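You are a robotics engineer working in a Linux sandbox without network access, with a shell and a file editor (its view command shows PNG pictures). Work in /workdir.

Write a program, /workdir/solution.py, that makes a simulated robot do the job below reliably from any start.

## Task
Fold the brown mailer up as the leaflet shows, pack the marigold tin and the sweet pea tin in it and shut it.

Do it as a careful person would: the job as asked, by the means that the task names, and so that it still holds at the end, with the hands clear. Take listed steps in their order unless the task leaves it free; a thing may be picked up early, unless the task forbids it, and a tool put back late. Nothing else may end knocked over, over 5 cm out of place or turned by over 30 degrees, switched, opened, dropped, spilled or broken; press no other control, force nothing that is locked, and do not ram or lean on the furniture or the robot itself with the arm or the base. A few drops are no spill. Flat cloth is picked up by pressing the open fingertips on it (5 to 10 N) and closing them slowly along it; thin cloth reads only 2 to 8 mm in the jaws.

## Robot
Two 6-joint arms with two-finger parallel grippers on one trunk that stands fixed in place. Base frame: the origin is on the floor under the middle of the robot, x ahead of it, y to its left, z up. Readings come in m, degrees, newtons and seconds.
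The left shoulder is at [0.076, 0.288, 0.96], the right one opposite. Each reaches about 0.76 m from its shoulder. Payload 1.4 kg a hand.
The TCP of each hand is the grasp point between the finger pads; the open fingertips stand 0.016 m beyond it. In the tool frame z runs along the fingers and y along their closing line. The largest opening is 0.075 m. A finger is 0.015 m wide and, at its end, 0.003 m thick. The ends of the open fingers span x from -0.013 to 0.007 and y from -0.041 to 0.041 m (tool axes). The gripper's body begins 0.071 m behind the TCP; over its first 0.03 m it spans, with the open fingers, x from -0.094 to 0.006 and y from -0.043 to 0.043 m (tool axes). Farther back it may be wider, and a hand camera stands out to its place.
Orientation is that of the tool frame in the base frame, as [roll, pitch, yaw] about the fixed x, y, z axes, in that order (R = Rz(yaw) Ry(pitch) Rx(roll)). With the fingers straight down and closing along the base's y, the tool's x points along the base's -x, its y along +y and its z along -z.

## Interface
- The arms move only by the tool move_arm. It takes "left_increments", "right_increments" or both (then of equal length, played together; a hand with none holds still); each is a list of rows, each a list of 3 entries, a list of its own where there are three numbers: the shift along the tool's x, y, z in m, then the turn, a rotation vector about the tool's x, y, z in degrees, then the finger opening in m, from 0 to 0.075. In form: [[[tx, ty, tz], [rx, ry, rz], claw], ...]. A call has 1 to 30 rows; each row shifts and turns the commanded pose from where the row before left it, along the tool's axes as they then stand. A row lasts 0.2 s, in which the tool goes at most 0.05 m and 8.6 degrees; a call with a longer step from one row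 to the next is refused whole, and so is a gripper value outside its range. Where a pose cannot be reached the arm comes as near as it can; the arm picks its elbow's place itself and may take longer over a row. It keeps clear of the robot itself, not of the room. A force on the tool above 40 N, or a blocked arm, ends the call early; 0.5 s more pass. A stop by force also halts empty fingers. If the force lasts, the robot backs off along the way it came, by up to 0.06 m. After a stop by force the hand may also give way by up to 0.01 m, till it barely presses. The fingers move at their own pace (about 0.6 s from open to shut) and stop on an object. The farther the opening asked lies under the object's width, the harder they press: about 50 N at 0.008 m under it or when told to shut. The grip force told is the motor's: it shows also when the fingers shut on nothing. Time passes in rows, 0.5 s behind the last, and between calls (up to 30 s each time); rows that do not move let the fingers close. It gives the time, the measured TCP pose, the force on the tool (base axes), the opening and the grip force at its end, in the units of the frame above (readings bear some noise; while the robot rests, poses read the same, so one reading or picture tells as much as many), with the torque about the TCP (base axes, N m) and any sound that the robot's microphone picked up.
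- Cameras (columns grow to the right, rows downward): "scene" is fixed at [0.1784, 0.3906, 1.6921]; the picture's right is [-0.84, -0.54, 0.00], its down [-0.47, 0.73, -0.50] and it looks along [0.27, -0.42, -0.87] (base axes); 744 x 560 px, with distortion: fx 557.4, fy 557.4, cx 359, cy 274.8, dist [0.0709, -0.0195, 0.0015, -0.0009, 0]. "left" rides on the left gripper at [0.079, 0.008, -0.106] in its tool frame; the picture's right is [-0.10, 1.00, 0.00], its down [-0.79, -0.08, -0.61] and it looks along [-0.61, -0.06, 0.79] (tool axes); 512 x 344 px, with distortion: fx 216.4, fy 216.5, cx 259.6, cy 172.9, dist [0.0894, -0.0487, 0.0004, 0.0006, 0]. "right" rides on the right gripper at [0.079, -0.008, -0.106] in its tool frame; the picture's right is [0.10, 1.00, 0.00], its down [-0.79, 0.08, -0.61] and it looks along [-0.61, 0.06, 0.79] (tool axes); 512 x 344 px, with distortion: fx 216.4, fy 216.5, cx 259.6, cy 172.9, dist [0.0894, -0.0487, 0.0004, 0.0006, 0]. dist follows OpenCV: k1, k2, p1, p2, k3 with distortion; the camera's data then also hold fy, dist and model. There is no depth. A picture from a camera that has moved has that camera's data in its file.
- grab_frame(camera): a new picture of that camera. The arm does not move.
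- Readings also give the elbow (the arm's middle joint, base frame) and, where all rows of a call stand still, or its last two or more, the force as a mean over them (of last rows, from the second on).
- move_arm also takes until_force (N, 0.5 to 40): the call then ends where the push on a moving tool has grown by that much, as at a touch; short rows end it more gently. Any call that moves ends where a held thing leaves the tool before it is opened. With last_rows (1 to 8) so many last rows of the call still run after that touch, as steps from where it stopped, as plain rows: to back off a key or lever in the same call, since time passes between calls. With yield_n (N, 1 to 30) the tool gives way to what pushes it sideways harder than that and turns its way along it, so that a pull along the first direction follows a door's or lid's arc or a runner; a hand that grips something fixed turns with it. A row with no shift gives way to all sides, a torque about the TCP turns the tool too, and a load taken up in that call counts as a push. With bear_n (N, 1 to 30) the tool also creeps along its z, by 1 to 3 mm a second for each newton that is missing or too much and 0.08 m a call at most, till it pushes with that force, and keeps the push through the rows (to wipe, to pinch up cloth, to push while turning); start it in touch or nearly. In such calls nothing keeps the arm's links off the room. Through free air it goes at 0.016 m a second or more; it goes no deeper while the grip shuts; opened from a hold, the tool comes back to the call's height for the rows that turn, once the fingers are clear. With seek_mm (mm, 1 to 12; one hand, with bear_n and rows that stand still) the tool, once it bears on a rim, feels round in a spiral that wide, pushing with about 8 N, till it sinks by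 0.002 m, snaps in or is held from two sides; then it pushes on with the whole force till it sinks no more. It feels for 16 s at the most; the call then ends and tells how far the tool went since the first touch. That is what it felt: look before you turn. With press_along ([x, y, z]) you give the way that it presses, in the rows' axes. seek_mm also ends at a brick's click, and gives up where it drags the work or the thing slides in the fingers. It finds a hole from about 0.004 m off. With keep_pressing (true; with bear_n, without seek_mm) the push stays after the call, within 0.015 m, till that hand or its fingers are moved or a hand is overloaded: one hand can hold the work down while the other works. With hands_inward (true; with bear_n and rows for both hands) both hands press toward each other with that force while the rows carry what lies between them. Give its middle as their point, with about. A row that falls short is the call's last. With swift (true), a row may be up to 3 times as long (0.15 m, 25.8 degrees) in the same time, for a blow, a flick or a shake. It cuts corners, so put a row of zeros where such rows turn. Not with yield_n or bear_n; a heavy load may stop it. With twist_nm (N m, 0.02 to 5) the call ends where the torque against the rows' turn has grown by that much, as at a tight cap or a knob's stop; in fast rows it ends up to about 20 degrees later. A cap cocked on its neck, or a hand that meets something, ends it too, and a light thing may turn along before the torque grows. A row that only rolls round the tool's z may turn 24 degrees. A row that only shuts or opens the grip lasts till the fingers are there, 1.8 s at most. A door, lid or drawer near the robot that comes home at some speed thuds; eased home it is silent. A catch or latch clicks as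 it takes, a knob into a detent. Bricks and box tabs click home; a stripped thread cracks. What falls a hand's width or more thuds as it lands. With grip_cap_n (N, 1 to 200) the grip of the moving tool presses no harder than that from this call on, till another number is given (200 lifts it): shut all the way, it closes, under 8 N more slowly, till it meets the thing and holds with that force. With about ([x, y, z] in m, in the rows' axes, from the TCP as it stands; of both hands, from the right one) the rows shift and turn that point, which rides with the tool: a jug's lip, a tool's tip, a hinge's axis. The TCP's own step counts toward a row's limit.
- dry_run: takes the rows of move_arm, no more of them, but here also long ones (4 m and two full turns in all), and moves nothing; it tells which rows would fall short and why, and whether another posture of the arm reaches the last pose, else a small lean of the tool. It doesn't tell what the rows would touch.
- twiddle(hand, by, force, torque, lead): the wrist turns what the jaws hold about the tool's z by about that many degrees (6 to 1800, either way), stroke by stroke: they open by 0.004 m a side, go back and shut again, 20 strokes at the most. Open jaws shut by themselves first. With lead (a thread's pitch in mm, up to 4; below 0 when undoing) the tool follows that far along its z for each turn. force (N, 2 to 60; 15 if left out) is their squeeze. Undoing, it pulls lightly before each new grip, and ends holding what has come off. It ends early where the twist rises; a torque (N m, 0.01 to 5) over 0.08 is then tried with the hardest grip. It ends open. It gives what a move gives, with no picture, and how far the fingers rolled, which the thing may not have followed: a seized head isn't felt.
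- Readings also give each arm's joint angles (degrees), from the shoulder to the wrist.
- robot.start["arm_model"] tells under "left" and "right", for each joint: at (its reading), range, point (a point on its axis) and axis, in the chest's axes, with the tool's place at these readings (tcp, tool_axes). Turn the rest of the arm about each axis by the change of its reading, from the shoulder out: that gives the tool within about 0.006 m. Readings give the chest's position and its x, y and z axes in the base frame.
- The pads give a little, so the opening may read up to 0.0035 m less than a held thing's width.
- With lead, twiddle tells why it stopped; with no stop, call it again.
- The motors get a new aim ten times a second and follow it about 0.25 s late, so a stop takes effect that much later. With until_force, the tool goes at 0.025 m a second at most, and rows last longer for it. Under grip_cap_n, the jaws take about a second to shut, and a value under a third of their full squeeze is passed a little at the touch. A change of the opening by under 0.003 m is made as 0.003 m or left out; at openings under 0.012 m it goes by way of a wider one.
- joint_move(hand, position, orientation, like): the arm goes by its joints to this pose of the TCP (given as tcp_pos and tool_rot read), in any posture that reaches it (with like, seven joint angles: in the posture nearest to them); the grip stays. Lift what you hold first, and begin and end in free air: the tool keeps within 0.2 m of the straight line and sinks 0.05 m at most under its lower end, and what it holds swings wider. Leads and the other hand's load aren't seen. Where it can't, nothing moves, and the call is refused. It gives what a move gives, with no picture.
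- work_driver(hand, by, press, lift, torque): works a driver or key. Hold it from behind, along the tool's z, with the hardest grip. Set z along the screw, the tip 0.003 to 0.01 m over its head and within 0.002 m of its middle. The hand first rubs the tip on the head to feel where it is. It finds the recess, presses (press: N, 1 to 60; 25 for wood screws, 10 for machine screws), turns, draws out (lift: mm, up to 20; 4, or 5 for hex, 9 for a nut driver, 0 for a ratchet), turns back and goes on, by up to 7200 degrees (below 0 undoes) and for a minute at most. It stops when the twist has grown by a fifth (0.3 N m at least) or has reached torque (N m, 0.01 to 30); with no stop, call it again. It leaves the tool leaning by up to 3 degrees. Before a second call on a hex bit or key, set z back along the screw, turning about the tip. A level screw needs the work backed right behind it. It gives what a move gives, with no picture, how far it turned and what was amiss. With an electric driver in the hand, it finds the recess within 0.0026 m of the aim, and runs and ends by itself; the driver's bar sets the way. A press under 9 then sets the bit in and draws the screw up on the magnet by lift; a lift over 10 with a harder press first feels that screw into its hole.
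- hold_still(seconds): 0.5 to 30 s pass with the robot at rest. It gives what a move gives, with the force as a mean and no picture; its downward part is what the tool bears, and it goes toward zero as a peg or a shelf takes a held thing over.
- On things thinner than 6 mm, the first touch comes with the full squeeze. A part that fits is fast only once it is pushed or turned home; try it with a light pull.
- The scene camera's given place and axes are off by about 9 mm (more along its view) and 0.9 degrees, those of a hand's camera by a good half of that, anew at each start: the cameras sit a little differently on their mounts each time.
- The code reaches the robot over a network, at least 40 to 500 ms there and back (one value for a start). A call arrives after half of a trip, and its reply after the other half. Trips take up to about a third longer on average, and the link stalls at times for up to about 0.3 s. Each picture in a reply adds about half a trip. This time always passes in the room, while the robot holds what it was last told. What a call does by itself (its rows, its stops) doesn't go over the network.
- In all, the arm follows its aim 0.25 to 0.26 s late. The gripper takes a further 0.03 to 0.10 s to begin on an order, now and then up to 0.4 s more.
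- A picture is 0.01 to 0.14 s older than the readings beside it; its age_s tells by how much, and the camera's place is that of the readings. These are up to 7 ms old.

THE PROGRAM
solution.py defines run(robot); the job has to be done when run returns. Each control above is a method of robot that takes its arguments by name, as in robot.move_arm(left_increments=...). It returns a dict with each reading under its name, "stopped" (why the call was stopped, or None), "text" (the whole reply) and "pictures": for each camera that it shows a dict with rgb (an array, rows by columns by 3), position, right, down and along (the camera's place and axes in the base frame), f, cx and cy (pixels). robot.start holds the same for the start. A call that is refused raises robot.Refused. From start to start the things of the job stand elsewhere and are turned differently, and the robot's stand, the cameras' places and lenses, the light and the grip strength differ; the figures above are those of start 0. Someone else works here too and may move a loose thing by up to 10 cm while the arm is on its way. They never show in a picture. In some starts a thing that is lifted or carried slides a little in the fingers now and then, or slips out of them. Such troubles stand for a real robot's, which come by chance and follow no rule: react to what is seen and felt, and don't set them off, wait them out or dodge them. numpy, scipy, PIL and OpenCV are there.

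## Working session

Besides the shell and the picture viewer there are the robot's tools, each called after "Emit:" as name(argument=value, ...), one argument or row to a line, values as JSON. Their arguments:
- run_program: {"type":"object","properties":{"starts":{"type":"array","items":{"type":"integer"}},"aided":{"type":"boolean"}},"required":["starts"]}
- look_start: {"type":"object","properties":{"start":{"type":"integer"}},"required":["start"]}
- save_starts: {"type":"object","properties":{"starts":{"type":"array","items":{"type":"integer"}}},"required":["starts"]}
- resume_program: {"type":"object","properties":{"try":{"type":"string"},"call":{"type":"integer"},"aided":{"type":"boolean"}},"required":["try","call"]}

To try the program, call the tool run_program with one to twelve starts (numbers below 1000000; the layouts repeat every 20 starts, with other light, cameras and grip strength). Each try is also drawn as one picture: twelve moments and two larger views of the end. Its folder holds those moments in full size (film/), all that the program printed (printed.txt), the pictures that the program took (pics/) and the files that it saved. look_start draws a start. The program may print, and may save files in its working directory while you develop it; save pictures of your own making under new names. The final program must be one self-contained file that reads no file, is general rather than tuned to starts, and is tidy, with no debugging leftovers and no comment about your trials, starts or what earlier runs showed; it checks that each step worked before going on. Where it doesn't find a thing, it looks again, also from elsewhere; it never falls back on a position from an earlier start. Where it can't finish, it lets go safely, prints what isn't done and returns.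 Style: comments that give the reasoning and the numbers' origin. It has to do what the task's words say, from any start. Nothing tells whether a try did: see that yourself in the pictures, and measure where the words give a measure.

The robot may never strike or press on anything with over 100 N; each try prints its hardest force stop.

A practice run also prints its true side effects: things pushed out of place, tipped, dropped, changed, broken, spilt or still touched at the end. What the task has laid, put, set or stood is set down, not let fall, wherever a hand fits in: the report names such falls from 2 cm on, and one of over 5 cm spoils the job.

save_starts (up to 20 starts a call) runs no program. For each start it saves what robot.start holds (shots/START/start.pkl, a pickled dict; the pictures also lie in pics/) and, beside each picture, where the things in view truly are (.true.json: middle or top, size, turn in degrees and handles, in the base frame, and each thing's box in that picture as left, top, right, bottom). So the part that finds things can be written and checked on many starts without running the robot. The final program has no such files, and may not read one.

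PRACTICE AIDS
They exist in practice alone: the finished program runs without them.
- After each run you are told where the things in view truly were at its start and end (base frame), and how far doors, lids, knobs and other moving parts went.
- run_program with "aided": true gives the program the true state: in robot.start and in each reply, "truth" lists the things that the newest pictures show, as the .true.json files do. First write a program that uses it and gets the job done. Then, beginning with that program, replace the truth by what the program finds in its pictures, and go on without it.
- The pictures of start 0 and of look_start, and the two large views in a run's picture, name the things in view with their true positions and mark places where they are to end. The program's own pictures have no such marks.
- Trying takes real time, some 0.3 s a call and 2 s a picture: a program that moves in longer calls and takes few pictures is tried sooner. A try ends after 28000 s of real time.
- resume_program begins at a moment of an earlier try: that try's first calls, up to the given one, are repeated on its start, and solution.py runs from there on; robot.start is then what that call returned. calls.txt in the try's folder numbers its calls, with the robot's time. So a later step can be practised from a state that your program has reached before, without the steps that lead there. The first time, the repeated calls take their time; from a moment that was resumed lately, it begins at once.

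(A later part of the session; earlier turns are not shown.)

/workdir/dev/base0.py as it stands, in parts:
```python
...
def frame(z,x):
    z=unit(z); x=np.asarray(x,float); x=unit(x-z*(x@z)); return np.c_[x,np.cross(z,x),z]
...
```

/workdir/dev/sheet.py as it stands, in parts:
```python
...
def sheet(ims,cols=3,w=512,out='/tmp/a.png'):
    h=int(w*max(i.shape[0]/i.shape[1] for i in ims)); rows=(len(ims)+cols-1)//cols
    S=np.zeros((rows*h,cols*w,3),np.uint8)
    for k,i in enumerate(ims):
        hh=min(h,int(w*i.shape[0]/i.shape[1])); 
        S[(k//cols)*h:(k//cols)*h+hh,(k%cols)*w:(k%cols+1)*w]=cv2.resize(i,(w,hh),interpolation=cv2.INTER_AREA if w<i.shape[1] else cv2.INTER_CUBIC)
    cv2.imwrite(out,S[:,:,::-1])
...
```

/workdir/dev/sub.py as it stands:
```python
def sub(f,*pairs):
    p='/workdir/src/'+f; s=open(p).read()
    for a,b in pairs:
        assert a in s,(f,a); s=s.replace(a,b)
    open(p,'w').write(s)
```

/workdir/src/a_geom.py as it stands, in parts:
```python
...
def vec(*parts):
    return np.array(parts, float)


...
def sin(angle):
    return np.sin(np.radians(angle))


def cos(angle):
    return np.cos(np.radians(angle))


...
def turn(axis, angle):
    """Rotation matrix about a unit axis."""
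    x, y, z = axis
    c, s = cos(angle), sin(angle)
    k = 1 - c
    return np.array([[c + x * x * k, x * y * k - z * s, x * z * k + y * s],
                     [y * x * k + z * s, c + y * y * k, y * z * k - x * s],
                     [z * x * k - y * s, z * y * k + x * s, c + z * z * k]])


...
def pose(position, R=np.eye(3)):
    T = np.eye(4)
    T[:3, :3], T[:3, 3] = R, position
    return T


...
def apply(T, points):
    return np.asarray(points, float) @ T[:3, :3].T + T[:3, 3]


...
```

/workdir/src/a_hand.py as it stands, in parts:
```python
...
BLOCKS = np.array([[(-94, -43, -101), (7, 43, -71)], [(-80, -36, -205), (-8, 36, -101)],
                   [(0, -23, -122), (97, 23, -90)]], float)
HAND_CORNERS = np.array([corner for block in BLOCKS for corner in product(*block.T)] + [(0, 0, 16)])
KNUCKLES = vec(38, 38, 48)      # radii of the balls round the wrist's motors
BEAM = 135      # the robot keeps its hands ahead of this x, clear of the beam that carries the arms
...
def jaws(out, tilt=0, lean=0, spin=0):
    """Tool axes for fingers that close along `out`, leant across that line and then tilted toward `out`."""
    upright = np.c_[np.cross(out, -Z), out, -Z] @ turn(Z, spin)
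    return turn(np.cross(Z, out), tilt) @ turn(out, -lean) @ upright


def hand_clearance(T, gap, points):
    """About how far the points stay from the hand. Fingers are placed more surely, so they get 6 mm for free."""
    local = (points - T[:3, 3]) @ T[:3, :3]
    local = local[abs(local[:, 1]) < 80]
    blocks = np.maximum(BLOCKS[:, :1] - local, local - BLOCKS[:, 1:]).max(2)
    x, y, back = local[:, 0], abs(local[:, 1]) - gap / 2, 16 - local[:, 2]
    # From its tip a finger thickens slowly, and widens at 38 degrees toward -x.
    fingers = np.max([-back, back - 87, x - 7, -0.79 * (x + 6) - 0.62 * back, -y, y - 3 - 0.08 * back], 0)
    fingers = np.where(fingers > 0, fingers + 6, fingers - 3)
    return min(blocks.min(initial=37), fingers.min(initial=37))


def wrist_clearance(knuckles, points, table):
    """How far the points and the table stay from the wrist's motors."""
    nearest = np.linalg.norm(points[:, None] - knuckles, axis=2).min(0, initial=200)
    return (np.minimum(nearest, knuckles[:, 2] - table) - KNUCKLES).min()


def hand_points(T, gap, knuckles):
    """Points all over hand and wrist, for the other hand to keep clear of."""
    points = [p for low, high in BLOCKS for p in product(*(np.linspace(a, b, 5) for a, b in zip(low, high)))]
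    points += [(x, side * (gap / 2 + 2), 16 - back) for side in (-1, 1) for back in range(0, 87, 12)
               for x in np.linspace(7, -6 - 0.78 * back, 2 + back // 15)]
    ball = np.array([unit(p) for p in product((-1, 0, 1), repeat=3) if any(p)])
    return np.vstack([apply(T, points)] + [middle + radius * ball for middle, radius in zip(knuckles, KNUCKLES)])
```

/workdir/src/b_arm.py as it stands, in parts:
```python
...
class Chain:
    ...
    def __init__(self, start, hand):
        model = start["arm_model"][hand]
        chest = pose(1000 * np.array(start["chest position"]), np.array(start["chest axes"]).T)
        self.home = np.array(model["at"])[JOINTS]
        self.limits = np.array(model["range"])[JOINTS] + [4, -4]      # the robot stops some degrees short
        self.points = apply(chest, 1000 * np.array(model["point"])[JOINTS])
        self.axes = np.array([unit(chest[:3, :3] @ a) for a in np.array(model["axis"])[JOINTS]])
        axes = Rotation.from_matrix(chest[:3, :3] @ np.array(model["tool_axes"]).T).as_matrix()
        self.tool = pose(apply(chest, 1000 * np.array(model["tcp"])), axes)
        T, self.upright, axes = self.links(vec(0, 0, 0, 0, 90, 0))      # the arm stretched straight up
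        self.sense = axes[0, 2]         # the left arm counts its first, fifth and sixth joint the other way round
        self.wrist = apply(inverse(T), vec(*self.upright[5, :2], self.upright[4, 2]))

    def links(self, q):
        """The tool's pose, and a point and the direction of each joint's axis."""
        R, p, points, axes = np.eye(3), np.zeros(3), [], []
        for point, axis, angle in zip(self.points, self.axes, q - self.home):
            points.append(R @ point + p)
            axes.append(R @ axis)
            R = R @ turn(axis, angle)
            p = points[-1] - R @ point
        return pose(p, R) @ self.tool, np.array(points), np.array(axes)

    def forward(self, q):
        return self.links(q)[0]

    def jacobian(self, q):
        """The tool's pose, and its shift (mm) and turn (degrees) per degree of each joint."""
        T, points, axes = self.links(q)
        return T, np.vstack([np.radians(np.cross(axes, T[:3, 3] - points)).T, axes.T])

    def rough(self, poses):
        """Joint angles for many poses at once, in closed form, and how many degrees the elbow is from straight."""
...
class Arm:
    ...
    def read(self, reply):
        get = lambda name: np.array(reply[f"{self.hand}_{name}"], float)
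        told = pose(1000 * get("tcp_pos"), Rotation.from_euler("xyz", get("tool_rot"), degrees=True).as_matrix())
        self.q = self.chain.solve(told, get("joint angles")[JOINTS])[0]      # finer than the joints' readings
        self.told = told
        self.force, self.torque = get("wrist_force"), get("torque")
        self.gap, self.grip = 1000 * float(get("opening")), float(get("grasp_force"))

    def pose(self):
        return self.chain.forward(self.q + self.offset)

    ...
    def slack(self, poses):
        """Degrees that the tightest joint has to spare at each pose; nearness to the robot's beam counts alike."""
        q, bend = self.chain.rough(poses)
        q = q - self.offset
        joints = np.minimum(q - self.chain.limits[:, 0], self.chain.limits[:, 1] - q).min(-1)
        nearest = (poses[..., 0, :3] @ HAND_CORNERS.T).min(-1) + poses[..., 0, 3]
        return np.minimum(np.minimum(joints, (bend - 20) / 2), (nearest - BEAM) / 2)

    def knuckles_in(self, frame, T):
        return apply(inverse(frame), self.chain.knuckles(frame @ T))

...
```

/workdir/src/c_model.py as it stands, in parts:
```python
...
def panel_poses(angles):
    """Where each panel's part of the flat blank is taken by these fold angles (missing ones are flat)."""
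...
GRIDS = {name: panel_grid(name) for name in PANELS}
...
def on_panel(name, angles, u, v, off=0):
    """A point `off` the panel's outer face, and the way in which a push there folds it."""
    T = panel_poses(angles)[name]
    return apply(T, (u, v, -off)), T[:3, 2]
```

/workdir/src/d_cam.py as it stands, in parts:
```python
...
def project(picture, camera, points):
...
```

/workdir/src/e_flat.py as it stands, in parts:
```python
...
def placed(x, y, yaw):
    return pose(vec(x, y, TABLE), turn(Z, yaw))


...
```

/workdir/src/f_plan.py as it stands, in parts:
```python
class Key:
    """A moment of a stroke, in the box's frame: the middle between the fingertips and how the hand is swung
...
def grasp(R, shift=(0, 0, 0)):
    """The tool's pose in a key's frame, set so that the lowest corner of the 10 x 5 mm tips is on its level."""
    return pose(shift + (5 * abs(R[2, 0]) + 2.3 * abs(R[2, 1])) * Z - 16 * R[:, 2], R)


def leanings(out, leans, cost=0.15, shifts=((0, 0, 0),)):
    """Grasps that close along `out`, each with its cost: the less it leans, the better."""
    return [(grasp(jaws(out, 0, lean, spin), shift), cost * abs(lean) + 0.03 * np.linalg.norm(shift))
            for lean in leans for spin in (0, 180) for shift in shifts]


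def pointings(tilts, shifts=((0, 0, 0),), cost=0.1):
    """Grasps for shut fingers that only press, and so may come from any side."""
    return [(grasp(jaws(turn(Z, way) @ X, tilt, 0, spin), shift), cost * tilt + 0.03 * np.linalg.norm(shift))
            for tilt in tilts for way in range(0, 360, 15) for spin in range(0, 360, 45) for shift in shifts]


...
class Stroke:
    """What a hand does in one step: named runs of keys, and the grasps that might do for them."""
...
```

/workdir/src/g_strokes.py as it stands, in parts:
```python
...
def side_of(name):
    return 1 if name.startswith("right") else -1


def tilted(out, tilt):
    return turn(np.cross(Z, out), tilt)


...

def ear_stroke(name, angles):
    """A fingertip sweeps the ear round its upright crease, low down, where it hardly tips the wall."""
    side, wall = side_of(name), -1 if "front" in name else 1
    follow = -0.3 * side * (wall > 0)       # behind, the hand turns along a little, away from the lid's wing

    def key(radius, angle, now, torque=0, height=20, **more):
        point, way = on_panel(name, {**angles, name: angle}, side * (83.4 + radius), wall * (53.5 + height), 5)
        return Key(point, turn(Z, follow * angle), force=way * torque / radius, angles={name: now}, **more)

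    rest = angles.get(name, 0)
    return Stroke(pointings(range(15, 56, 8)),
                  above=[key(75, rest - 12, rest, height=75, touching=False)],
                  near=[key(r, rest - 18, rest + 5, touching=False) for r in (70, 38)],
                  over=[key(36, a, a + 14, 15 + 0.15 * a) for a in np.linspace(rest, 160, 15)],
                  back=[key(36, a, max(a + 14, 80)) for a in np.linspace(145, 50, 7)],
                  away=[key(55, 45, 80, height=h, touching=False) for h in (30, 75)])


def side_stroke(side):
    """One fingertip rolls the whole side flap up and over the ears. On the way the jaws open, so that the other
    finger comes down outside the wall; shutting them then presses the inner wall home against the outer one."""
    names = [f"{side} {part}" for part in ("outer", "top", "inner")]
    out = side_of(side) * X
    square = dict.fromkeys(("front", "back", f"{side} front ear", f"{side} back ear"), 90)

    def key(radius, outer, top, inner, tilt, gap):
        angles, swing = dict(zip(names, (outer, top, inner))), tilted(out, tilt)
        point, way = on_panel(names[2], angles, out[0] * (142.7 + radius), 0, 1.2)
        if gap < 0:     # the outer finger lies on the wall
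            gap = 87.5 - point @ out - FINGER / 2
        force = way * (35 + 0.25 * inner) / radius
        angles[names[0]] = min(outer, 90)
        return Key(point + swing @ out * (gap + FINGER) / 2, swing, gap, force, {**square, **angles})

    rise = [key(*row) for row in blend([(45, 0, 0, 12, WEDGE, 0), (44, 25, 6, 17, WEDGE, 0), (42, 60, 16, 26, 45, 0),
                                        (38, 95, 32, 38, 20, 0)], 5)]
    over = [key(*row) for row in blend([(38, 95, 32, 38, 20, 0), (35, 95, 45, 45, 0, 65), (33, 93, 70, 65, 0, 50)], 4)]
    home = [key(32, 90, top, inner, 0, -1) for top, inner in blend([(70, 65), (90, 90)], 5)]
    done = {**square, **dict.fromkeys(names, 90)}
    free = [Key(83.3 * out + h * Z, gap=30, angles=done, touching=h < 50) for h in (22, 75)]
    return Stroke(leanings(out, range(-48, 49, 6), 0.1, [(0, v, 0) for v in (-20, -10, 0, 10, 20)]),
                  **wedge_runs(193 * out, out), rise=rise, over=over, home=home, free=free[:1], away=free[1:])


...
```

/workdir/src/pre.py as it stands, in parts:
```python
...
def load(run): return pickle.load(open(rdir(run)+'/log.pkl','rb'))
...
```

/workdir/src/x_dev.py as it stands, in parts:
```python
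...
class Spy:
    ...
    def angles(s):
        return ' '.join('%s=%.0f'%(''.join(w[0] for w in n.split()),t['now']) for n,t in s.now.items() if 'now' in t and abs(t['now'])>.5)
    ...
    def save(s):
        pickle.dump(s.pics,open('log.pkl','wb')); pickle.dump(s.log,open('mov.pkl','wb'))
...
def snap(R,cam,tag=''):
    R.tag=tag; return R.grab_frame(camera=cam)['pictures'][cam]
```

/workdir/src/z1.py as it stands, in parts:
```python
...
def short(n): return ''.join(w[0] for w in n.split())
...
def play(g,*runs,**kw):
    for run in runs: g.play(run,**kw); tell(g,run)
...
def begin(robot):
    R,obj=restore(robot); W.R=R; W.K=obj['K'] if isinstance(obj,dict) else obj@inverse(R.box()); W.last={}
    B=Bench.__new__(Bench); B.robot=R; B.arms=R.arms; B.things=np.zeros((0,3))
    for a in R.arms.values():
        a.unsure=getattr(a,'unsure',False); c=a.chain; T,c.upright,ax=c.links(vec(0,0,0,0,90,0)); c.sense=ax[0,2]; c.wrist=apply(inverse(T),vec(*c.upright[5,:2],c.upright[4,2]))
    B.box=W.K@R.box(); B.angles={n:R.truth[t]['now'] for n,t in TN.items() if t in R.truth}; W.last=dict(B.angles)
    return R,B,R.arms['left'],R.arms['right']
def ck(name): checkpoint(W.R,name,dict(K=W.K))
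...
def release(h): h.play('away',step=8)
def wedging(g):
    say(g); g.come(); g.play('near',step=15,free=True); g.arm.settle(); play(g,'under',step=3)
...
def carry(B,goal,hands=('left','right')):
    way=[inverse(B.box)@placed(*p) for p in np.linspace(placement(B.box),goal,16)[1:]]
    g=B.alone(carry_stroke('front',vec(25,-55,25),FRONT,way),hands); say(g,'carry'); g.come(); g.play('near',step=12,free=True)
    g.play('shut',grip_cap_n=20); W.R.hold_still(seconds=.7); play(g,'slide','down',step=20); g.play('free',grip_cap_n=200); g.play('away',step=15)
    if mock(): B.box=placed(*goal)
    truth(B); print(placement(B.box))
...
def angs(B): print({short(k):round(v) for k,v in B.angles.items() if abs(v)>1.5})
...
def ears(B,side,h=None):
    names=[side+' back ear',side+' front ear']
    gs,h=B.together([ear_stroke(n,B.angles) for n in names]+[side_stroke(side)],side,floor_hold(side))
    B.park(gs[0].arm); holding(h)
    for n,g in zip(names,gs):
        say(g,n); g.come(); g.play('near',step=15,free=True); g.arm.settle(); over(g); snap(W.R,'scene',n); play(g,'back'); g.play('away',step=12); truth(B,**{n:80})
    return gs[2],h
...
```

Emit:
resume_program(
  try="050_start17",
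  call=205,
  aided=false,
)

```text
start 17: the program ran to its end; ended at 464 s after 17 calls; force stops 0; side effects: none; picture: runs/052_start17/film.png
truly, at the start (base frame, m): brown mailer middle [0.356, 0.076, 0.741], turned -77.0 degrees; marigold tin middle [0.4, -0.254, 0.764], turned -82.0 degrees; brown mailer inside top [0.36, 0.076, 0.742], turned -77.0 degrees; sweet pea tin middle [0.49, -0.235, 0.764], turned -74.0 degrees; brown mailer front wall middle [0.279, 0.058, 0.741], turned to 0.0 degrees (shut 90.0, open 0.0); brown mailer left front ear middle [0.256, 0.162, 0.741], turned to -0.0 degrees (shut 90.0, open 0.0); brown mailer left outer wall middle [0.331, 0.185, 0.741], turned to -0.0 degrees (shut 90.0, open 0.0); brown mailer left wall top middle [0.324, 0.212, 0.741], turned to 0.0 degrees (shut 90.0, open 0.0); brown mailer back wall middle [0.434, 0.094, 0.741], turned to -0.0 degrees (shut 90.0, open 0.0); brown mailer left back ear middle [0.408, 0.197, 0.741], turned to 0.0 degrees (shut 90.0, open 0.0); brown mailer right front ear middle [0.304, -0.046, 0.741], turned to -0.0 degrees (shut 90.0, open 0.0); brown mailer right outer wall middle [0.381, -0.034, 0.741], turned to -0.0 degrees (shut 90.0, open 0.0); brown mailer left inner wall middle [0.318, 0.239, 0.741], turned to 0.0 degrees (shut 90.0, open 0.0); seed tin board middle [0.445, -0.244, 0.745], turned -78.0 degrees; brown mailer right wall top middle [0.388, -0.061, 0.741], turned to 0.0 degrees (shut 90.0, open 0.0); brown mailer right back ear middle [0.456, -0.011, 0.741], turned to 0.0 degrees (shut 90.0, open 0.0)
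truly, at the end (base frame, m): brown mailer middle [0.343, 0.144, 0.741], turned -88.0 degrees; marigold tin middle [0.4, -0.254, 0.764], turned -82.0 degrees; brown mailer inside top [0.347, 0.144, 0.742], turned -88.0 degrees; sweet pea tin middle [0.49, -0.235, 0.764], turned -74.0 degrees; brown mailer tuck flap middle [0.402, 0.146, 0.92], turned to 6.9 degrees (shut 90.0, open 0.0); brown mailer right lid wing middle [0.403, 0.05, 0.847], turned to 0.1 degrees (shut 90.0, open 0.0); brown mailer lid middle [0.399, 0.146, 0.845], turned to -7.5 degrees (shut 90.0, open 0.0); brown mailer right inner wall middle [0.35, -0.024, 0.745], turned to 8.5 degrees (shut 90.0, open 0.0); brown mailer right wall top middle [0.349, 0.004, 0.741], turned to -0.6 degrees (shut 90.0, open 0.0); brown mailer right back ear middle [0.415, 0.046, 0.766], turned to -39.7 degrees (shut 90.0, open 0.0); brown mailer right front ear middle [0.279, 0.04, 0.765], turned to -38.4 degrees (shut 90.0, open 0.0); brown mailer right outer wall middle [0.348, 0.032, 0.741], turned to 0.5 degrees (shut 90.0, open 0.0); brown mailer left lid wing middle [0.395, 0.243, 0.847], turned to 0.1 degrees (shut 90.0, open 0.0); seed tin board middle [0.445, -0.244, 0.745], turned -78.0 degrees; brown mailer back wall middle [0.396, 0.146, 0.767], turned to 92.7 degrees (shut 90.0, open 0.0); brown mailer front wall middle [0.289, 0.142, 0.767], turned to 87.7 degrees (shut 90.0, open 0.0)
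truly, parts that move: brown mailer front wall turns from 90 (shut) to 0 (open) degrees: 0 at the start, 0 to 87.7 on the way, 87.7 at the end; brown mailer left front ear turns from 90 (shut) to 0 (open) degrees: -0 at the start, -38.4 to -0 on the way, -38.4 at the end; brown mailer left outer wall turns from 90 (shut) to 0 (open) degrees: -0 at the start, -0 to -0 on the way, 0 at the end; brown mailer left wall top turns from 90 (shut) to 0 (open) degrees: 0 at the start, 0 to 0 on the way, 0 at the end; brown mailer back wall turns from 90 (shut) to 0 (open) degrees: -0 at the start, -0 to 92.7 on the way, 92.7 at the end; brown mailer left back ear turns from 90 (shut) to 0 (open) degrees: 0 at the start, -39.7 to 0 on the way, -39.7 at the end; brown mailer right front ear turns from 90 (shut) to 0 (open) degrees: -0 at the start, -38.4 to -0 on the way, -38.4 at the end; brown mailer right outer wall turns from 90 (shut) to 0 (open) degrees: -0 at the start, -0 to 0.5 on the way, 0.5 at the end
the right arm cannot reach its place
the right arm cannot reach its place
```

```bash
cd /workdir; cat > /tmp/d.py <<'E'
exec(open('/workdir/src/zpre2.txt').read())
LL=load(52); ims=[]
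for l in LL:
    pic=l['pic']; im=cv2.resize((255*(pic['rgb']/255.)**.55).astype(np.uint8),None,fx=4,fy=4,interpolation=cv2.INTER_CUBIC); C=l['arms']['left']['T']@L.mount; T=l['arms']['right']['T']; gap=l['arms']['right']['gap']
    def line(a,b,col):
        p=np.round((project(pic,C,apply(T,np.linspace(a,b,8)))+.5)*4).astype(np.int32); cv2.polylines(im,[p],False,col,1)
    for lo,hi in BLOCKS:
        cs=np.array(list(product(*zip(lo,hi))))
        for a in cs:
            for b in cs:
                if (a!=b).sum()==1: line(a,b,(255,255,0))
    for s in(-1,1):
        y0=s*(gap/2+3); y1=s*(gap/2+10)
        line((7,y0,16),(7,y1,-71),(255,0,0)); line((-6,y0,16),(-74,y1,-71),(255,0,0))
    c=(project(pic,C,apply(T,(-20,0,-90)))*4).astype(int); ims.append(im[max(0,c[1]-420):c[1]+420,c[0]-420:c[0]+420]); print(l['tag'],gap)
sheet(ims,3,600)
E
python3 /tmp/d.py
```

```text
0 0.0
45 0.0
-45 0.0
-90 0.0
-90 59.5
```

View /tmp/a.png

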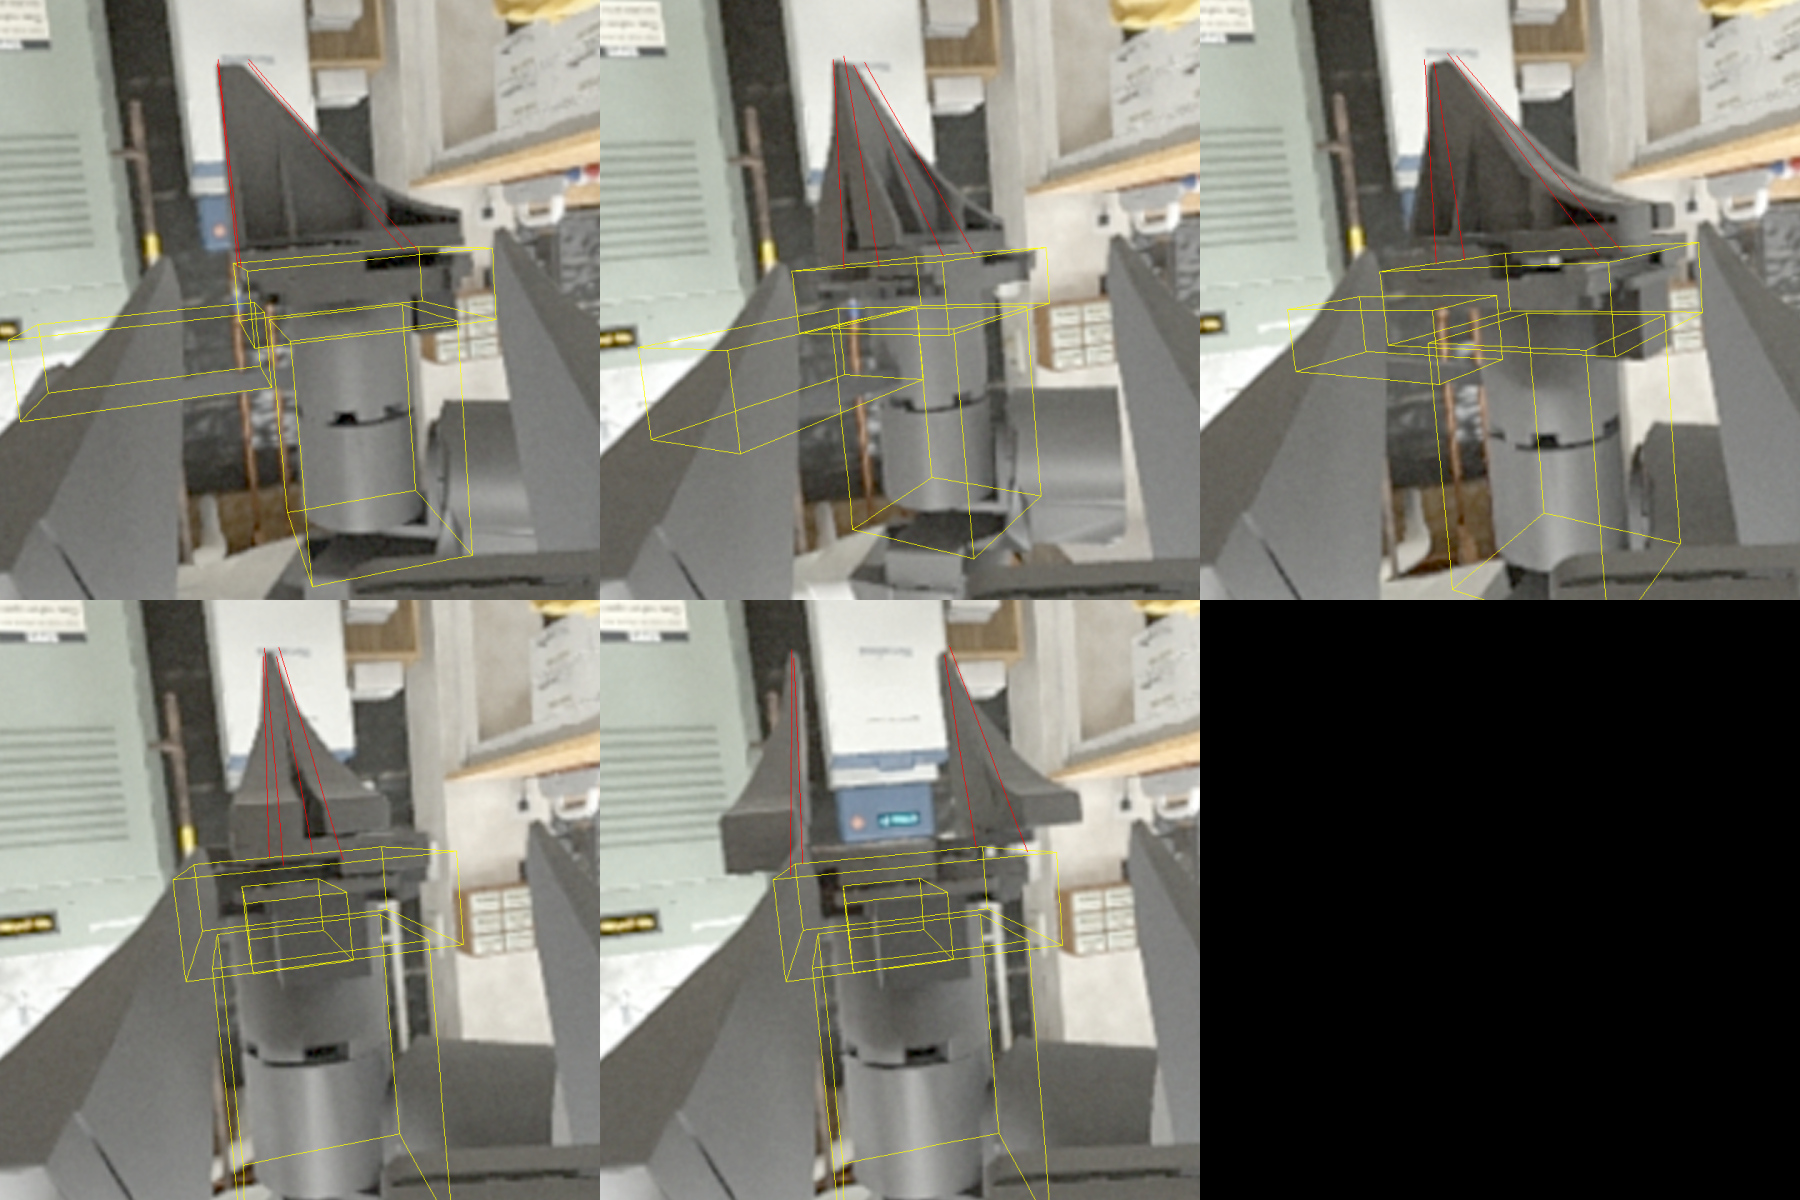

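```bash
cd /workdir; python3 - <<'E'
exec(open('/workdir/dev/sub.py').read())
sub('a_hand.py',('''    # From its tip a finger thickens slowly, and widens at 38 degrees toward -x.
    fingers = np.max([-back, back - 87, x - 7, -0.79 * (x + 6) - 0.62 * back, -y, y - 3 - 0.08 * back], 0)
    fingers = np.where(fingers > 0, fingers + 6, fingers - 3)
''','''    wide, thick = (np.interp(back, FLARE[0], part) for part in FLARE[1:])
    fingers = np.max([-back, back - 87, x - 7, 0.75 * (-x - wide), -y, 0.9 * (y - thick)], 0)
    fingers = np.where(fingers > 0, fingers + np.interp(back, (20, 60), (6, 0)), fingers - 3)
'''),("Fingers are placed more surely, so they get 6 mm for free.","Fingertips are placed more surely, and get 6 mm for free."),
('''    points += [(x, side * (gap / 2 + 2), 16 - back) for side in (-1, 1) for back in range(0, 87, 12)
               for x in np.linspace(7, -6 - 0.78 * back, 2 + back // 15)]
''','''    points += [(x, side * (gap / 2 + thick), 16 - back) for side in (-1, 1) for back, wide, thick in FLARE.T
               for x in np.linspace(7, -wide, 2 + int(wide / 15))]
'''),("KNUCKLES =","# A finger flares out behind its tip: how far behind, how wide toward -x, and how thick.\nFLARE = np.array([(0, 18, 33, 44, 57, 65), (6, 18, 32, 44, 65, 94), (2.3, 5, 9.5, 15, 25, 25)])\nKNUCKLES ="))
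E
cat > /tmp/d.py <<'E'
exec(open('/workdir/src/zpre2.txt').read())
def ear2(name,angles,follow,rise,end=135):
    side, wall = side_of(name), -1 if "front" in name else 1
    def key(radius, angle, now, torque=0, height=20, **more):
        point, way = on_panel(name, {**angles, name: angle}, side * (83.4 + radius), wall * (53.5 + height), 5)
        a=max(angle,0)
        return Key(point, turn(Z, -side*follow * a)@turn(Y,-side*rise*a), force=way * torque / radius, angles={name: now}, **more)
    rest = angles.get(name, 0)
    return Stroke(pointings(range(23, 64, 8),cost=0),
                  above=[key(75, rest - 12, rest, height=75, touching=False)],
                  near=[key(r, rest - 18, rest + 5, touching=False) for r in (70, 38)],
                  over=[key(36, a, a + 14, 15 + 0.15 * a) for a in np.linspace(rest, end, 15)])
def best(st,arm,box,angles):
    sl=st.slack(arm,box); out=[]; near=[]
    for key in st.checked:
        P=panel_poses({**angles,**key.angles}); p=np.vstack([apply(P[n],GRIDS[n]) for n in P if n!='right back ear' or not key.touching]); near.append((p[p[:,2]>4],key))
    for k in np.nonzero(sl>4)[0]:
        G=st.grasps[k]; c=99
        for p,key in near[::-1]:
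            T=key.frame@G; p=p[np.linalg.norm(p-key.frame[:3,3],axis=1)>25]; c=min(c,hand_clearance(T,0,p),apply(T,HAND_CORNERS[:-1])[:,2].min()+6,wrist_clearance(arm.knuckles_in(box,T),p,0))
            if c<5: break
        out.append((round(c),round(sl[k]),np.round(-G[:3,2],2).tolist(),np.round(G[:3,0],1).tolist()))
    return max(out)
for lid in (-8,-45):
  for yaw in (-90,-115):
    for follow,rise in ((0,0),(.3,0),(.6,0),(.3,.15)):
        A={**B.angles,'lid':lid}; print(lid,yaw,follow,rise,best(ear2('right back ear',A,follow,rise),Rt,placed(360,130,yaw),A))
E
python3 /tmp/d.py
```

```text
-8 -90 0 0 (5, 39, [0.37, -0.63, 0.68], [-0.4, -0.8, -0.5])
-8 -90 0.3 0 (11, 5, [0.86, 0.23, 0.45], [0.3, -1.0, -0.0])
-8 -90 0.6 0 (6, 10, [0.79, 0.21, 0.57], [0.6, -0.6, -0.6])
-8 -90 0.3 0.15 (5, 35, [0.86, -0.23, 0.45], [0.1, -0.8, -0.6])
-8 -115 0 0 (5, 31, [0.86, 0.23, 0.45], [0.5, -0.6, -0.6])
-8 -115 0.3 0 (11, 4, [0.86, 0.23, 0.45], [0.3, -1.0, -0.0])
-8 -115 0.6 0 (13, 8, [0.58, 0.58, 0.57], [0.7, -0.7, -0.0])
-8 -115 0.3 0.15 (5, 30, [0.71, 0.19, 0.68], [0.3, 0.8, -0.5])
-45 -90 0 0 (6, 10, [0.61, -0.16, 0.78], [-0.7, -0.5, 0.4])
-45 -90 0.3 0 (11, 5, [0.86, 0.23, 0.45], [0.3, -1.0, -0.0])
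-45 -90 0.6 0 (5, 16, [0.89, -0.0, 0.45], [0.3, -0.7, -0.6])
-45 -90 0.3 0.15 (5, 35, [0.86, -0.23, 0.45], [0.1, -0.8, -0.6])
-45 -115 0 0 (5, 31, [0.86, 0.23, 0.45], [0.5, -0.6, -0.6])
-45 -115 0.3 0 (11, 4, [0.86, 0.23, 0.45], [0.3, -1.0, -0.0])
-45 -115 0.6 0 (10, 8, [0.58, 0.58, 0.57], [0.7, -0.7, -0.0])
-45 -115 0.3 0.15 (5, 27, [0.86, 0.23, 0.45], [0.5, -0.6, -0.6])
```

```bash
cd /workdir; cat >> src/zpre2.txt <<'E'
def best(st,arm,box,angles,skip=(),n=1,minsl=4,tips=25):
    sl=st.slack(arm,box); out=[]; near=[]; names={id(k):'%s%d'%(r,i) for r,ks in st.runs.items() for i,k in enumerate(ks)}
    for key in st.checked:
        P=panel_poses({**angles,**key.angles}); ps={m:apply(P[m],GRIDS[m]) for m in P if m not in skip or not key.touching}
        ps={m:p[(p[:,2]>4)&(np.linalg.norm(p-key.frame[:3,3],axis=1)>tips*key.touching)] for m,p in ps.items()}; near.append((np.vstack(list(ps.values())),key,ps))
    top=-99
    for k in np.nonzero(sl>minsl)[0]:
        G=st.grasps[k]; c=99
        for p,key,_ in near[::-1]:
            T=key.frame@G; c=min(c,hand_clearance(T,key.gap,p),apply(T,HAND_CORNERS[:-1])[:,2].min()+6,wrist_clearance(arm.knuckles_in(box,T),p,0))
            if c<top-3: break
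        else: out.append((c,k)); top=max(top,c)
    res=[]
    for c,k in sorted(out)[::-1][:n]:
        G=st.grasps[k]; l=sorted((round(hand_clearance(key.frame@G,key.gap,p)),short(m),names[id(key)]) for _,key,ps in near for m,p in ps.items() if len(p))
        seen=set(); l=[x for x in l if x[1] not in seen and not seen.add(x[1])]
        res.append('%.0f sl%.0f up%s x%s %s'%(c,sl[k],np.round(-G[:3,2],2).tolist(),np.round(G[:3,0],1).tolist(),' '.join('%d:%s@%s'%x for x in l[:3])))
    return '\n    '.join(res)
E
python3 - <<'E'
s=open('/tmp/d.py').read(); a=s.index('def best'); b=s.index('for lid in'); s=s[:a]+s[b:]; s=s.replace(",A))",",A,['right back ear']))"); open('/tmp/d.py','w').write(s)
E
python3 /tmp/d.py
```

```text
-8 -90 0 0 -3 sl8 up[0.71, -0.19, 0.68] x[-0.6, -0.6, 0.5] -3:rbe@near1 0:ri@over11 4:rw@over14
-8 -90 0.3 0 11 sl5 up[0.86, 0.23, 0.45] x[0.3, -1.0, -0.0] 11:rfe@over14 12:rbe@near1 12:ri@over11
-8 -90 0.6 0 6 sl10 up[0.79, 0.21, 0.57] x[0.6, -0.6, -0.6] 6:rfe@over14 7:rw@over8 10:rbe@near1
-8 -90 0.3 0.15 3 sl24 up[0.89, -0.0, 0.45] x[0.0, -1.0, -0.0] 3:rw@over14 5:rbe@near1 19:b@over14
-8 -115 0 0 -3 sl11 up[0.89, -0.0, 0.45] x[0.0, -1.0, -0.0] -3:rw@over14 5:rbe@near1 6:b@over14
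-8 -115 0.3 0 11 sl4 up[0.86, 0.23, 0.45] x[0.3, -1.0, -0.0] 11:rfe@over14 12:rbe@near1 12:ri@over11
-8 -115 0.6 0 13 sl8 up[0.58, 0.58, 0.57] x[0.7, -0.7, -0.0] 13:rw@over14 14:rfe@over14 17:rbe@near1
-8 -115 0.3 0.15 5 sl24 up[0.86, 0.23, 0.45] x[0.1, 0.8, -0.6] 7:rbe@near1 8:rw@over14 21:l@over14
-45 -90 0 0 6 sl10 up[0.61, -0.16, 0.78] x[-0.7, -0.5, 0.4] 6:rw@near1 7:rbe@near1 12:ri@over14
-45 -90 0.3 0 11 sl5 up[0.86, 0.23, 0.45] x[0.3, -1.0, -0.0] 11:rfe@over14 12:rbe@near1 12:ri@over11
-45 -90 0.6 0 0 sl24 up[0.82, -0.0, 0.57] x[0.4, -0.7, -0.6] 0:rfe@over14 2:rw@near1 3:f@over14
-45 -90 0.3 0.15 5 sl22 up[0.82, -0.0, 0.57] x[0.0, -1.0, -0.0] 5:rbe@near1 9:rw@over14 16:b@over14
-45 -115 0 0 2 sl20 up[0.86, 0.23, 0.45] x[0.1, 0.8, -0.6] 4:rw@over14 7:rbe@near1 11:b@over14
-45 -115 0.3 0 11 sl4 up[0.86, 0.23, 0.45] x[0.3, -1.0, -0.0] 11:rfe@over14 12:rbe@near1 12:ri@over11
-45 -115 0.6 0 10 sl8 up[0.58, 0.58, 0.57] x[0.7, -0.7, -0.0] 10:rw@over5 14:rfe@over14 17:rbe@near1
-45 -115 0.3 0.15 5 sl24 up[0.86, 0.23, 0.45] x[0.1, 0.8, -0.6] 7:rbe@near1 8:rw@near1 22:ri@over5
```

```bash
cd /workdir; python3 - <<'E'
s=open('/tmp/d.py').read(); a=s.index('for lid in'); s=s[:a].replace("pointings(range(23, 64, 8),cost=0)","[(grasp(jaws(turn(Z,way)@X*[side,1,1],tilt,0,spin)),0) for way in range(0,61,10) for tilt in range(42,71,7) for spin in range(0,360,20)]").replace("end=135","end=150").replace("rest + 5","rest")+'''
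for x,y,yaw in ((360,130,-90),(360,130,-110),(330,60,-90),(330,60,-110),(340,180,-100)):
    for follow,rise in ((.3,0),(.45,0),(.45,.1),(.6,0),(.6,.1)):
        A={**B.angles}; print(x,y,yaw,follow,rise,best(ear2('right back ear',A,follow,rise),Rt,placed(x,y,yaw),A,['right back ear'],minsl=6))
'''
open('/tmp/d.py','w').write(s)
E
time python3 /tmp/d.py
```

```text
360 130 -90 0.3 0 6 sl12 up[0.74, 0.13, 0.66] x[-0.1, -1.0, 0.3] 6:rbe@near1 6:rw@over14 11:ri@over14
360 130 -90 0.45 0 6 sl10 up[0.66, 0.12, 0.74] x[0.2, -1.0, -0.0] 6:rbe@near1 10:rw@over14 11:rfe@over14
360 130 -90 0.45 0.1 6 sl10 up[0.88, 0.15, 0.45] x[0.2, -1.0, -0.0] 6:rbe@near1 9:rfe@over14 15:f@over14
360 130 -90 0.6 0 5 sl7 up[0.66, 0.12, 0.74] x[0.4, -0.9, -0.2] 5:f@over14 5:rfe@over14 9:rbe@near1
360 130 -90 0.6 0.1 0 sl7 up[0.88, 0.15, 0.45] x[0.3, -0.9, -0.3] 0:f@over14 0:rfe@over14 6:rbe@near1
360 130 -110 0.3 0 5 sl9 up[0.84, 0.3, 0.45] x[0.3, -0.9, -0.0] 5:rw@over14 8:rfe@over14 10:rbe@near1
360 130 -110 0.45 0 6 sl10 up[0.68, 0.57, 0.45] x[0.6, -0.8, -0.0] 6:rw@over14 7:rfe@over14 11:ri@over8
360 130 -110 0.45 0.1 9 sl7 up[0.81, 0.47, 0.34] x[0.5, -0.9, -0.0] 9:ri@over14 9:rw@over14 13:rbe@near1
360 130 -110 0.6 0 7 sl15 up[0.78, 0.28, 0.56] x[0.6, -0.6, -0.5] 7:rw@over8 8:rfe@over14 9:rbe@near1
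360 130 -110 0.6 0.1 4 sl11 up[0.72, 0.6, 0.34] x[0.7, -0.6, -0.3] 4:rfe@over14 8:rw@over14 11:ri@over8
330 60 -90 0.3 0 6 sl17 up[0.74, 0.13, 0.66] x[-0.1, -1.0, 0.3] 6:rbe@near1 6:rw@over14 11:ri@over14
330 60 -90 0.45 0 9 sl10 up[0.78, 0.28, 0.56] x[0.3, -0.9, -0.0] 9:rfe@over14 10:rbe@near1 16:rw@over14
330 60 -90 0.45 0.1 9 sl7 up[0.84, 0.3, 0.45] x[0.3, -0.9, -0.0] 9:rw@over14 10:rbe@near1 18:b@over14
330 60 -90 0.6 0 7 sl14 up[0.78, 0.28, 0.56] x[0.6, -0.6, -0.5] 7:rw@over8 8:rfe@over14 9:rbe@near1
330 60 -90 0.6 0.1 6 sl9 up[0.82, 0.14, 0.56] x[0.4, -0.9, -0.3] 6:f@over14 6:rfe@over14 7:rbe@near1
330 60 -110 0.3 0 4 sl7 up[0.82, 0.14, 0.56] x[0.2, -1.0, -0.0] 4:rw@over14 6:rbe@near1 9:rfe@over14
330 60 -110 0.45 0 6 sl8 up[0.72, 0.41, 0.56] x[0.5, -0.9, -0.0] 6:rw@over14 10:rfe@over14 13:rbe@near1
330 60 -110 0.45 0.1 2 sl10 up[0.77, 0.45, 0.45] x[0.5, -0.9, -0.0] 2:rw@over14 13:b@over14 13:rbe@near1
330 60 -110 0.6 0 9 sl8 up[0.53, 0.64, 0.56] x[0.8, -0.6, -0.0] 9:rfe@over14 9:rw@over14 15:rbe@near1
330 60 -110 0.6 0.1 1 sl8 up[0.84, 0.3, 0.45] x[0.5, -0.6, -0.6] 1:rw@over11 8:rbe@near1 13:rfe@over14
340 180 -100 0.3 0 5 sl19 up[0.84, 0.3, 0.45] x[0.3, -0.9, -0.0] 5:rw@over14 8:rfe@over14 10:rbe@near1
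340 180 -100 0.45 0 9 sl8 up[0.78, 0.28, 0.56] x[0.3, -0.9, -0.0] 9:rfe@over14 10:rbe@near1 16:rw@over14
340 180 -100 0.45 0.1 9 sl9 up[0.81, 0.47, 0.34] x[0.5, -0.9, -0.0] 9:ri@over14 9:rw@over14 13:rbe@near1
340 180 -100 0.6 0 7 sl18 up[0.78, 0.28, 0.56] x[0.6, -0.6, -0.5] 7:rw@over8 8:rfe@over14 9:rbe@near1
340 180 -100 0.6 0.1 5 sl10 up[0.77, 0.45, 0.45] x[0.6, -0.7, -0.3] 5:rw@over14 12:rbe@near1 14:rfe@over14
real	0m6.900s
user	0m6.748s
sys	0m0.136s
```

```bash
cd /workdir; cat >> src/zpre2.txt <<'E'
def judge(keys,G,cases,angles,bonus={},tips=20,loud=False):
    """cases: (arm, box, mirror). returns min clearance, min slack"""
    cl=[]; sl=[]; M=np.diag([-1.,1,1,1]); My=np.diag([1.,-1,1,1])
    Ts=np.array([k.frame@G for k in keys])
    for arm,box,mir in cases:
        P=box@(M@Ts@My if mir else Ts); s=arm.slack(P); q=arm.chain.rough(P)[0]; sl.append(s.min()-(99 if abs(np.diff(q[:,5])).max()>120 else 0))
        if loud: print('   slack',round(s.min()),'key',s.argmin(),np.round(q[s.argmin()]))
    for i,(k,T) in enumerate(zip(keys,Ts)):
        P=panel_poses({**angles,**k.angles}); cl.append((apply(T,HAND_CORNERS[:-1])[:,2].min()+3,'table',i))
        kn=[apply(M,a.knuckles_in(b,M@T@My)) if m else a.knuckles_in(b,T) for a,b,m in cases]; allp=[]
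        for m in P:
            p=apply(P[m],GRIDS[m]); p=p[(p[:,2]>4)&(np.linalg.norm(p-k.frame[:3,3],axis=1)>tips*k.touching)]
            if len(p): cl.append((hand_clearance(T,k.gap,p)+bonus.get(short(m),0),short(m),i)); allp.append(p)
        cl.append((min(wrist_clearance(n,np.vstack(allp),0) for n in kn),'wrist',i))
    if loud:
        seen=set(); print('  ',' '.join('%d:%s@%d'%x for x in sorted(cl) if x[1] not in seen and not seen.add(x[1]) and x[0]<30))
    return min(cl)[0],min(sl)
def evolve(f,x,s,n=25,pop=24,seed=0):
    rng=np.random.default_rng(seed); x=np.array(x,float); s=np.array(s,float); bx,bf=x,f(x)
    for it in range(n):
        xs=x+s*rng.normal(size=(pop,len(x))); fs=np.array([f(v) for v in xs]); o=np.argsort(-fs)[:pop//4]
        if fs[o[0]]>bf: bx,bf=xs[o[0]],fs[o[0]]
        s=.75*s+.25*np.sqrt(((xs[o]-x)**2).mean(0)); x=xs[o].mean(0)
    return bx,bf
E
cat > /tmp/d.py <<'E'
exec(open('/workdir/src/zpre2.txt').read())
A={**B.angles,'back':92,'front':92}; name='right back ear'
def keys(x):
    w0,t0,s0,w1,t1,s1,h,r=x; h=np.clip(h,18,31); r=np.clip(r,33,39)
    def key(radius, angle, now, height=h, **more):
        point, way = on_panel(name, {**A, name: angle}, (83.4 + radius), (53.5 + height), 5); f=np.clip(angle/150,0,1)
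        G=jaws(turn(Z,w0+(w1-w0)*f)@X,t0+(t1-t0)*f,0,s0+(s1-s0)*f)
        return Key(point-16*G[:,2],G,angles={name:now},**more)
    ks=[key(r,-58,-40)]+[key(r,a,a+14) for a in np.linspace(-20,150,7)]
    return ks
def j(x,loud=False):
    ks=keys(x)
    for k in ks: k.tip=k.frame.copy(); k.frame=k.frame@pose(16*Z)
    return judge(ks,pose(-16*Z),cases,A,dict(rbe=6,rfe=5,ri=3),loud=loud)
import sys
cases=[(Rt,placed(355,100,-90),0),(L,placed(355,100,-90),1)]
for x0 in ([15,50,-90,-45,50,-90,24,36],[10,40,180,-40,35,180,28,36],[10,45,-130,-30,35,-160,28,36],[10,45,130,-30,35,160,28,36],[10,50,90,-30,35,120,28,36])[int(sys.argv[1])::2]:
    def f(x): c,s=j(x); return min(c,s+6)+.05*(c+min(s,20))
    x,v=evolve(f,x0,[12,8,20,12,8,20,3,2],n=16); G=[k.frame for k in keys(x)]; print(np.round(x),round(v),'up',-G[0][:3,2],-G[-1][:3,2],'x',G[0][:3,0],G[-1][:3,0]); j(x,True)
E
time (OMP_NUM_THREADS=1 python3 /tmp/d.py 0 & OMP_NUM_THREADS=1 python3 /tmp/d.py 1; wait)
```

```text
[ 15.  41. 200. -47.  53. 187.  31.  41.] 19 up [0.6 0.2 0.8] [ 0.5 -0.6  0.6] x [ 0.  -1.   0.2] [-0.8 -0.6  0.1]
   slack 15 key 0 [22. 64. 64. 46. 49. 28.]
   slack 16 key 7 [  3.  34. 155. -54.  60.  71.]
   17:rw@7 17:rbe@0 17:rfe@7 18:b@7 18:f@7 21:l@7 24:ri@7
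[ 19.  44. 172. -47.  54. 185.  27.  38.] 18 up [0.7 0.2 0.7] [ 0.6 -0.6  0.6] x [ 0.4 -0.9 -0.1] [-0.8 -0.6  0.1]
   slack 12 key 0 [23. 66. 58. 51. 46. -1.]
   slack 13 key 0 [ -0.  63.  65.  69.  49. -33.]
   16:rw@7 16:rbe@0 17:b@7 20:rfe@7 22:ri@7 22:f@7 23:l@7
[  22.   41. -126.  -50.   55. -177.   30.   39.] 18 up [0.6 0.2 0.8] [ 0.5 -0.6  0.6] x [-0.3 -0.8  0.5] [-0.8 -0.6  0.1]
   slack 13 key 0 [21. 67. 60. 54. 49. 52.]
   slack 12 key 0 [-3. 66. 64. 70. 54. 22.]
   16:rfe@7 17:rw@3 18:rbe@0 18:f@7 18:b@7 21:l@7 22:ri@6 29:t@0 29:table@4
[  19.   44. -143.  -49.   56. -175.   32.   39.] 18 up [0.7 0.2 0.7] [ 0.5 -0.6  0.6] x [-0.1 -0.9  0.4] [-0.8 -0.6  0.1]
   slack 13 key 0 [21. 68. 60. 51. 46. 39.]
   slack 11 key 0 [-3. 67. 62. 71. 50.  7.]
   17:rbe@0 17:rfe@7 19:f@7 19:b@7 19:rw@7 21:l@7 22:ri@6
[-25.  60. 134. -38.  46.  60.  33.  37.] 3 up [ 0.8 -0.4  0.5] [ 0.6 -0.4  0.7] x [ 0.  -0.8 -0.6] [ 0.8  0.  -0.6]
   slack 34 key 4 [ 35.  31. 137. -39.  71.  -3.]
   slack 18 key 6 [ 12.  17. 153. -30.  59. -48.]
   2:rbe@0 8:ri@0 11:table@3 12:rw@0 20:f@7 20:rfe@6 21:b@7 21:t@6 22:l@6
real	0m21.383s
user	0m32.867s
sys	0m0.240s
```

```bash
cd /workdir; python3 - <<'E'
exec(open('/workdir/dev/sub.py').read())
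s=open('/workdir/src/g_strokes.py').read(); a=s.index('def ear_stroke'); b=s.index('def side_stroke')
s=s[:a]+'''def ear_stroke(name, angles):
    """A fingertip sweeps the ear round its upright crease, and so far on that it springs back to square."""
    side, wall = side_of(name), -1 if "front" in name else 1

    def key(radius, angle, now, torque=0, height=25, **more):
        point, way = on_panel(name, {**angles, name: angle}, side * (83.4 + radius), wall * (53.5 + height), 5)
        # Behind, the hand has to come in under the lid's wing, and turns along to bring its wide side past it.
        turned = max(angle, 0)
        swing = turn(Z, side * (17 - 0.43 * turned)) @ tilted(side * X, 42 + 0.08 * turned) if wall > 0 else np.eye(3)
        return Key(point, swing, force=way * torque / radius, angles={name: now}, **more)

    rest = angles.get(name, 0)
    return Stroke(leanings(side * X, (-10, 0, 10), 0.3) if wall > 0 else pointings(range(15, 48, 8)),
                  above=[key(75, rest - 12, rest, height=70, touching=False)],
                  near=[key(r, rest - 20, rest, touching=False) for r in (65, 39)],
                  over=[key(38, a, a + 14, 15 + 0.15 * a) for a in np.linspace(rest, 150, 15)],
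                  back=[key(38, a, max(a + 14, 85)) for a in np.linspace(135, 55, 7)],
                  away=[key(55, 50, 85, height=h, touching=False) for h in (30, 75)])


'''+s[b:]
open('/workdir/src/g_strokes.py','w').write(s)
sub('b_arm.py',('''        q, bend = self.chain.rough(poses)
        q = q - self.offset
''','''        q, bend = self.chain.rough(poses)
        q = q - self.offset
        poses = self.chain.forward(q)       # the robot guards the pose that it reads
'''),('''        R, p, points, axes = np.eye(3), np.zeros(3), [], []
        for point, axis, angle in zip(self.points, self.axes, q - self.home):
            points.append(R @ point + p)
            axes.append(R @ axis)
            R = R @ turn(axis, angle)
            p = points[-1] - R @ point
        return pose(p, R) @ self.tool, np.array(points), np.array(axes)
''','''        R, p, points, axes = np.eye(3), np.zeros(3), [], []
        for point, axis, angle in zip(self.points, self.axes, np.moveaxis(q - self.home, -1, 0)):
            points.append(R @ point + p)
            axes.append(R @ axis)
            R = R @ turn(axis, angle)
            p = points[-1] - R @ point
        return pose(p, R) @ self.tool, points, axes
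'''),("T, self.upright, axes = self.links(vec(0, 0, 0, 0, 90, 0))      # the arm stretched straight up\n        self.sense = axes[0, 2] ","T, points, axes = self.links(vec(0, 0, 0, 0, 90, 0))      # the arm stretched straight up\n        self.upright = np.array(points)\n        self.sense = axes[0][2] "),
("np.cross(axes, T[:3, 3] - points)).T, axes.T])","np.cross(axes, T[:3, 3] - points)).T, np.transpose(axes)])"))
sub('a_geom.py',('''    """Rotation matrix about a unit axis."""
    x, y, z = axis
    c, s = cos(angle), sin(angle)
    k = 1 - c
    return np.array([[c + x * x * k, x * y * k - z * s, x * z * k + y * s],
                     [y * x * k + z * s, c + y * y * k, y * z * k - x * s],
                     [z * x * k - y * s, z * y * k + x * s, c + z * z * k]])
''','''    """Rotation matrix about a unit axis, or one for each of many angles."""
    x, y, z = axis
    cross, angle = np.array([[0, -z, y], [z, 0, -x], [-y, x, 0]]), np.asarray(angle)[..., None, None]
    return np.eye(3) + sin(angle) * cross + (1 - cos(angle)) * (cross @ cross)
'''),('''    T = np.eye(4)
    T[:3, :3], T[:3, 3] = R, position
''','''    T = np.zeros(np.shape(R)[:-2] + (4, 4))
    T[..., :3, :3], T[..., :3, 3], T[..., 3, 3] = R, position, 1
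'''))
sub('z1.py',("T,c.upright,ax=c.links(vec(0,0,0,0,90,0)); c.sense=ax[0,2];","T,up,ax=c.links(vec(0,0,0,0,90,0)); c.upright=np.array(up); c.sense=ax[0][2];"))
E
cat > src/t3.py <<'E'
def run(robot):
    R,B,L,Rt=begin(robot)
    try:
        carry(B,(372,100,-90)); g,h=ears(B,'right'); angs(B); ck('ears')
        wedging(g); play(g,'rise'); play(g,'over'); snap(R,'right'); play(g,'home',step=4); snap(R,'right'); play(g,'free','away'); release(h); rest(B,'side')
    finally: R.save()
E
./mk.sh y_ck.py z1.py t3.py; python3 mock.py | tail -3
```

```text
mock ok ['carry left up [-0.0, -0.0, 1.0] x [-1.0, -0.0, 0.0] at [0. 0. 2.]', '[372. 100. -90.]', 'hold left up [-0.32, -0.19, 0.93] x [0.9, -0.3, 0.3] at [-26.  -0.   4.]', 'right back ear right up [-0.0, -0.17, 0.98] x [0.0, -1.0, -0.2] at [ 0. -0.  1.]', 'right front ear right up [0.5, -0.13, 0.86] x [0.8, -0.2, -0.5] at [ 0. -0.  3.]', "{'f': 88, 'b': 93, 'l': -8, 't': 7, 'li': 11, 'lfe': -38, 'lbe': -40, 'ri': 8, 'rfe': 80, 'rbe': 80}", 'CK ears 231', ' right up [-0.0, -0.31, 0.95] x [0.0, -1.0, -0.3] at [  0. -20.   2.]', "{'f': 88, 'b': 93, 'l': -8, 't': 7, 'li': 11, 'lfe': -38, 'lbe': -40, 'ri': 8, 'rfe': 80, 'rbe': 80}", 'CK side 245']
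```

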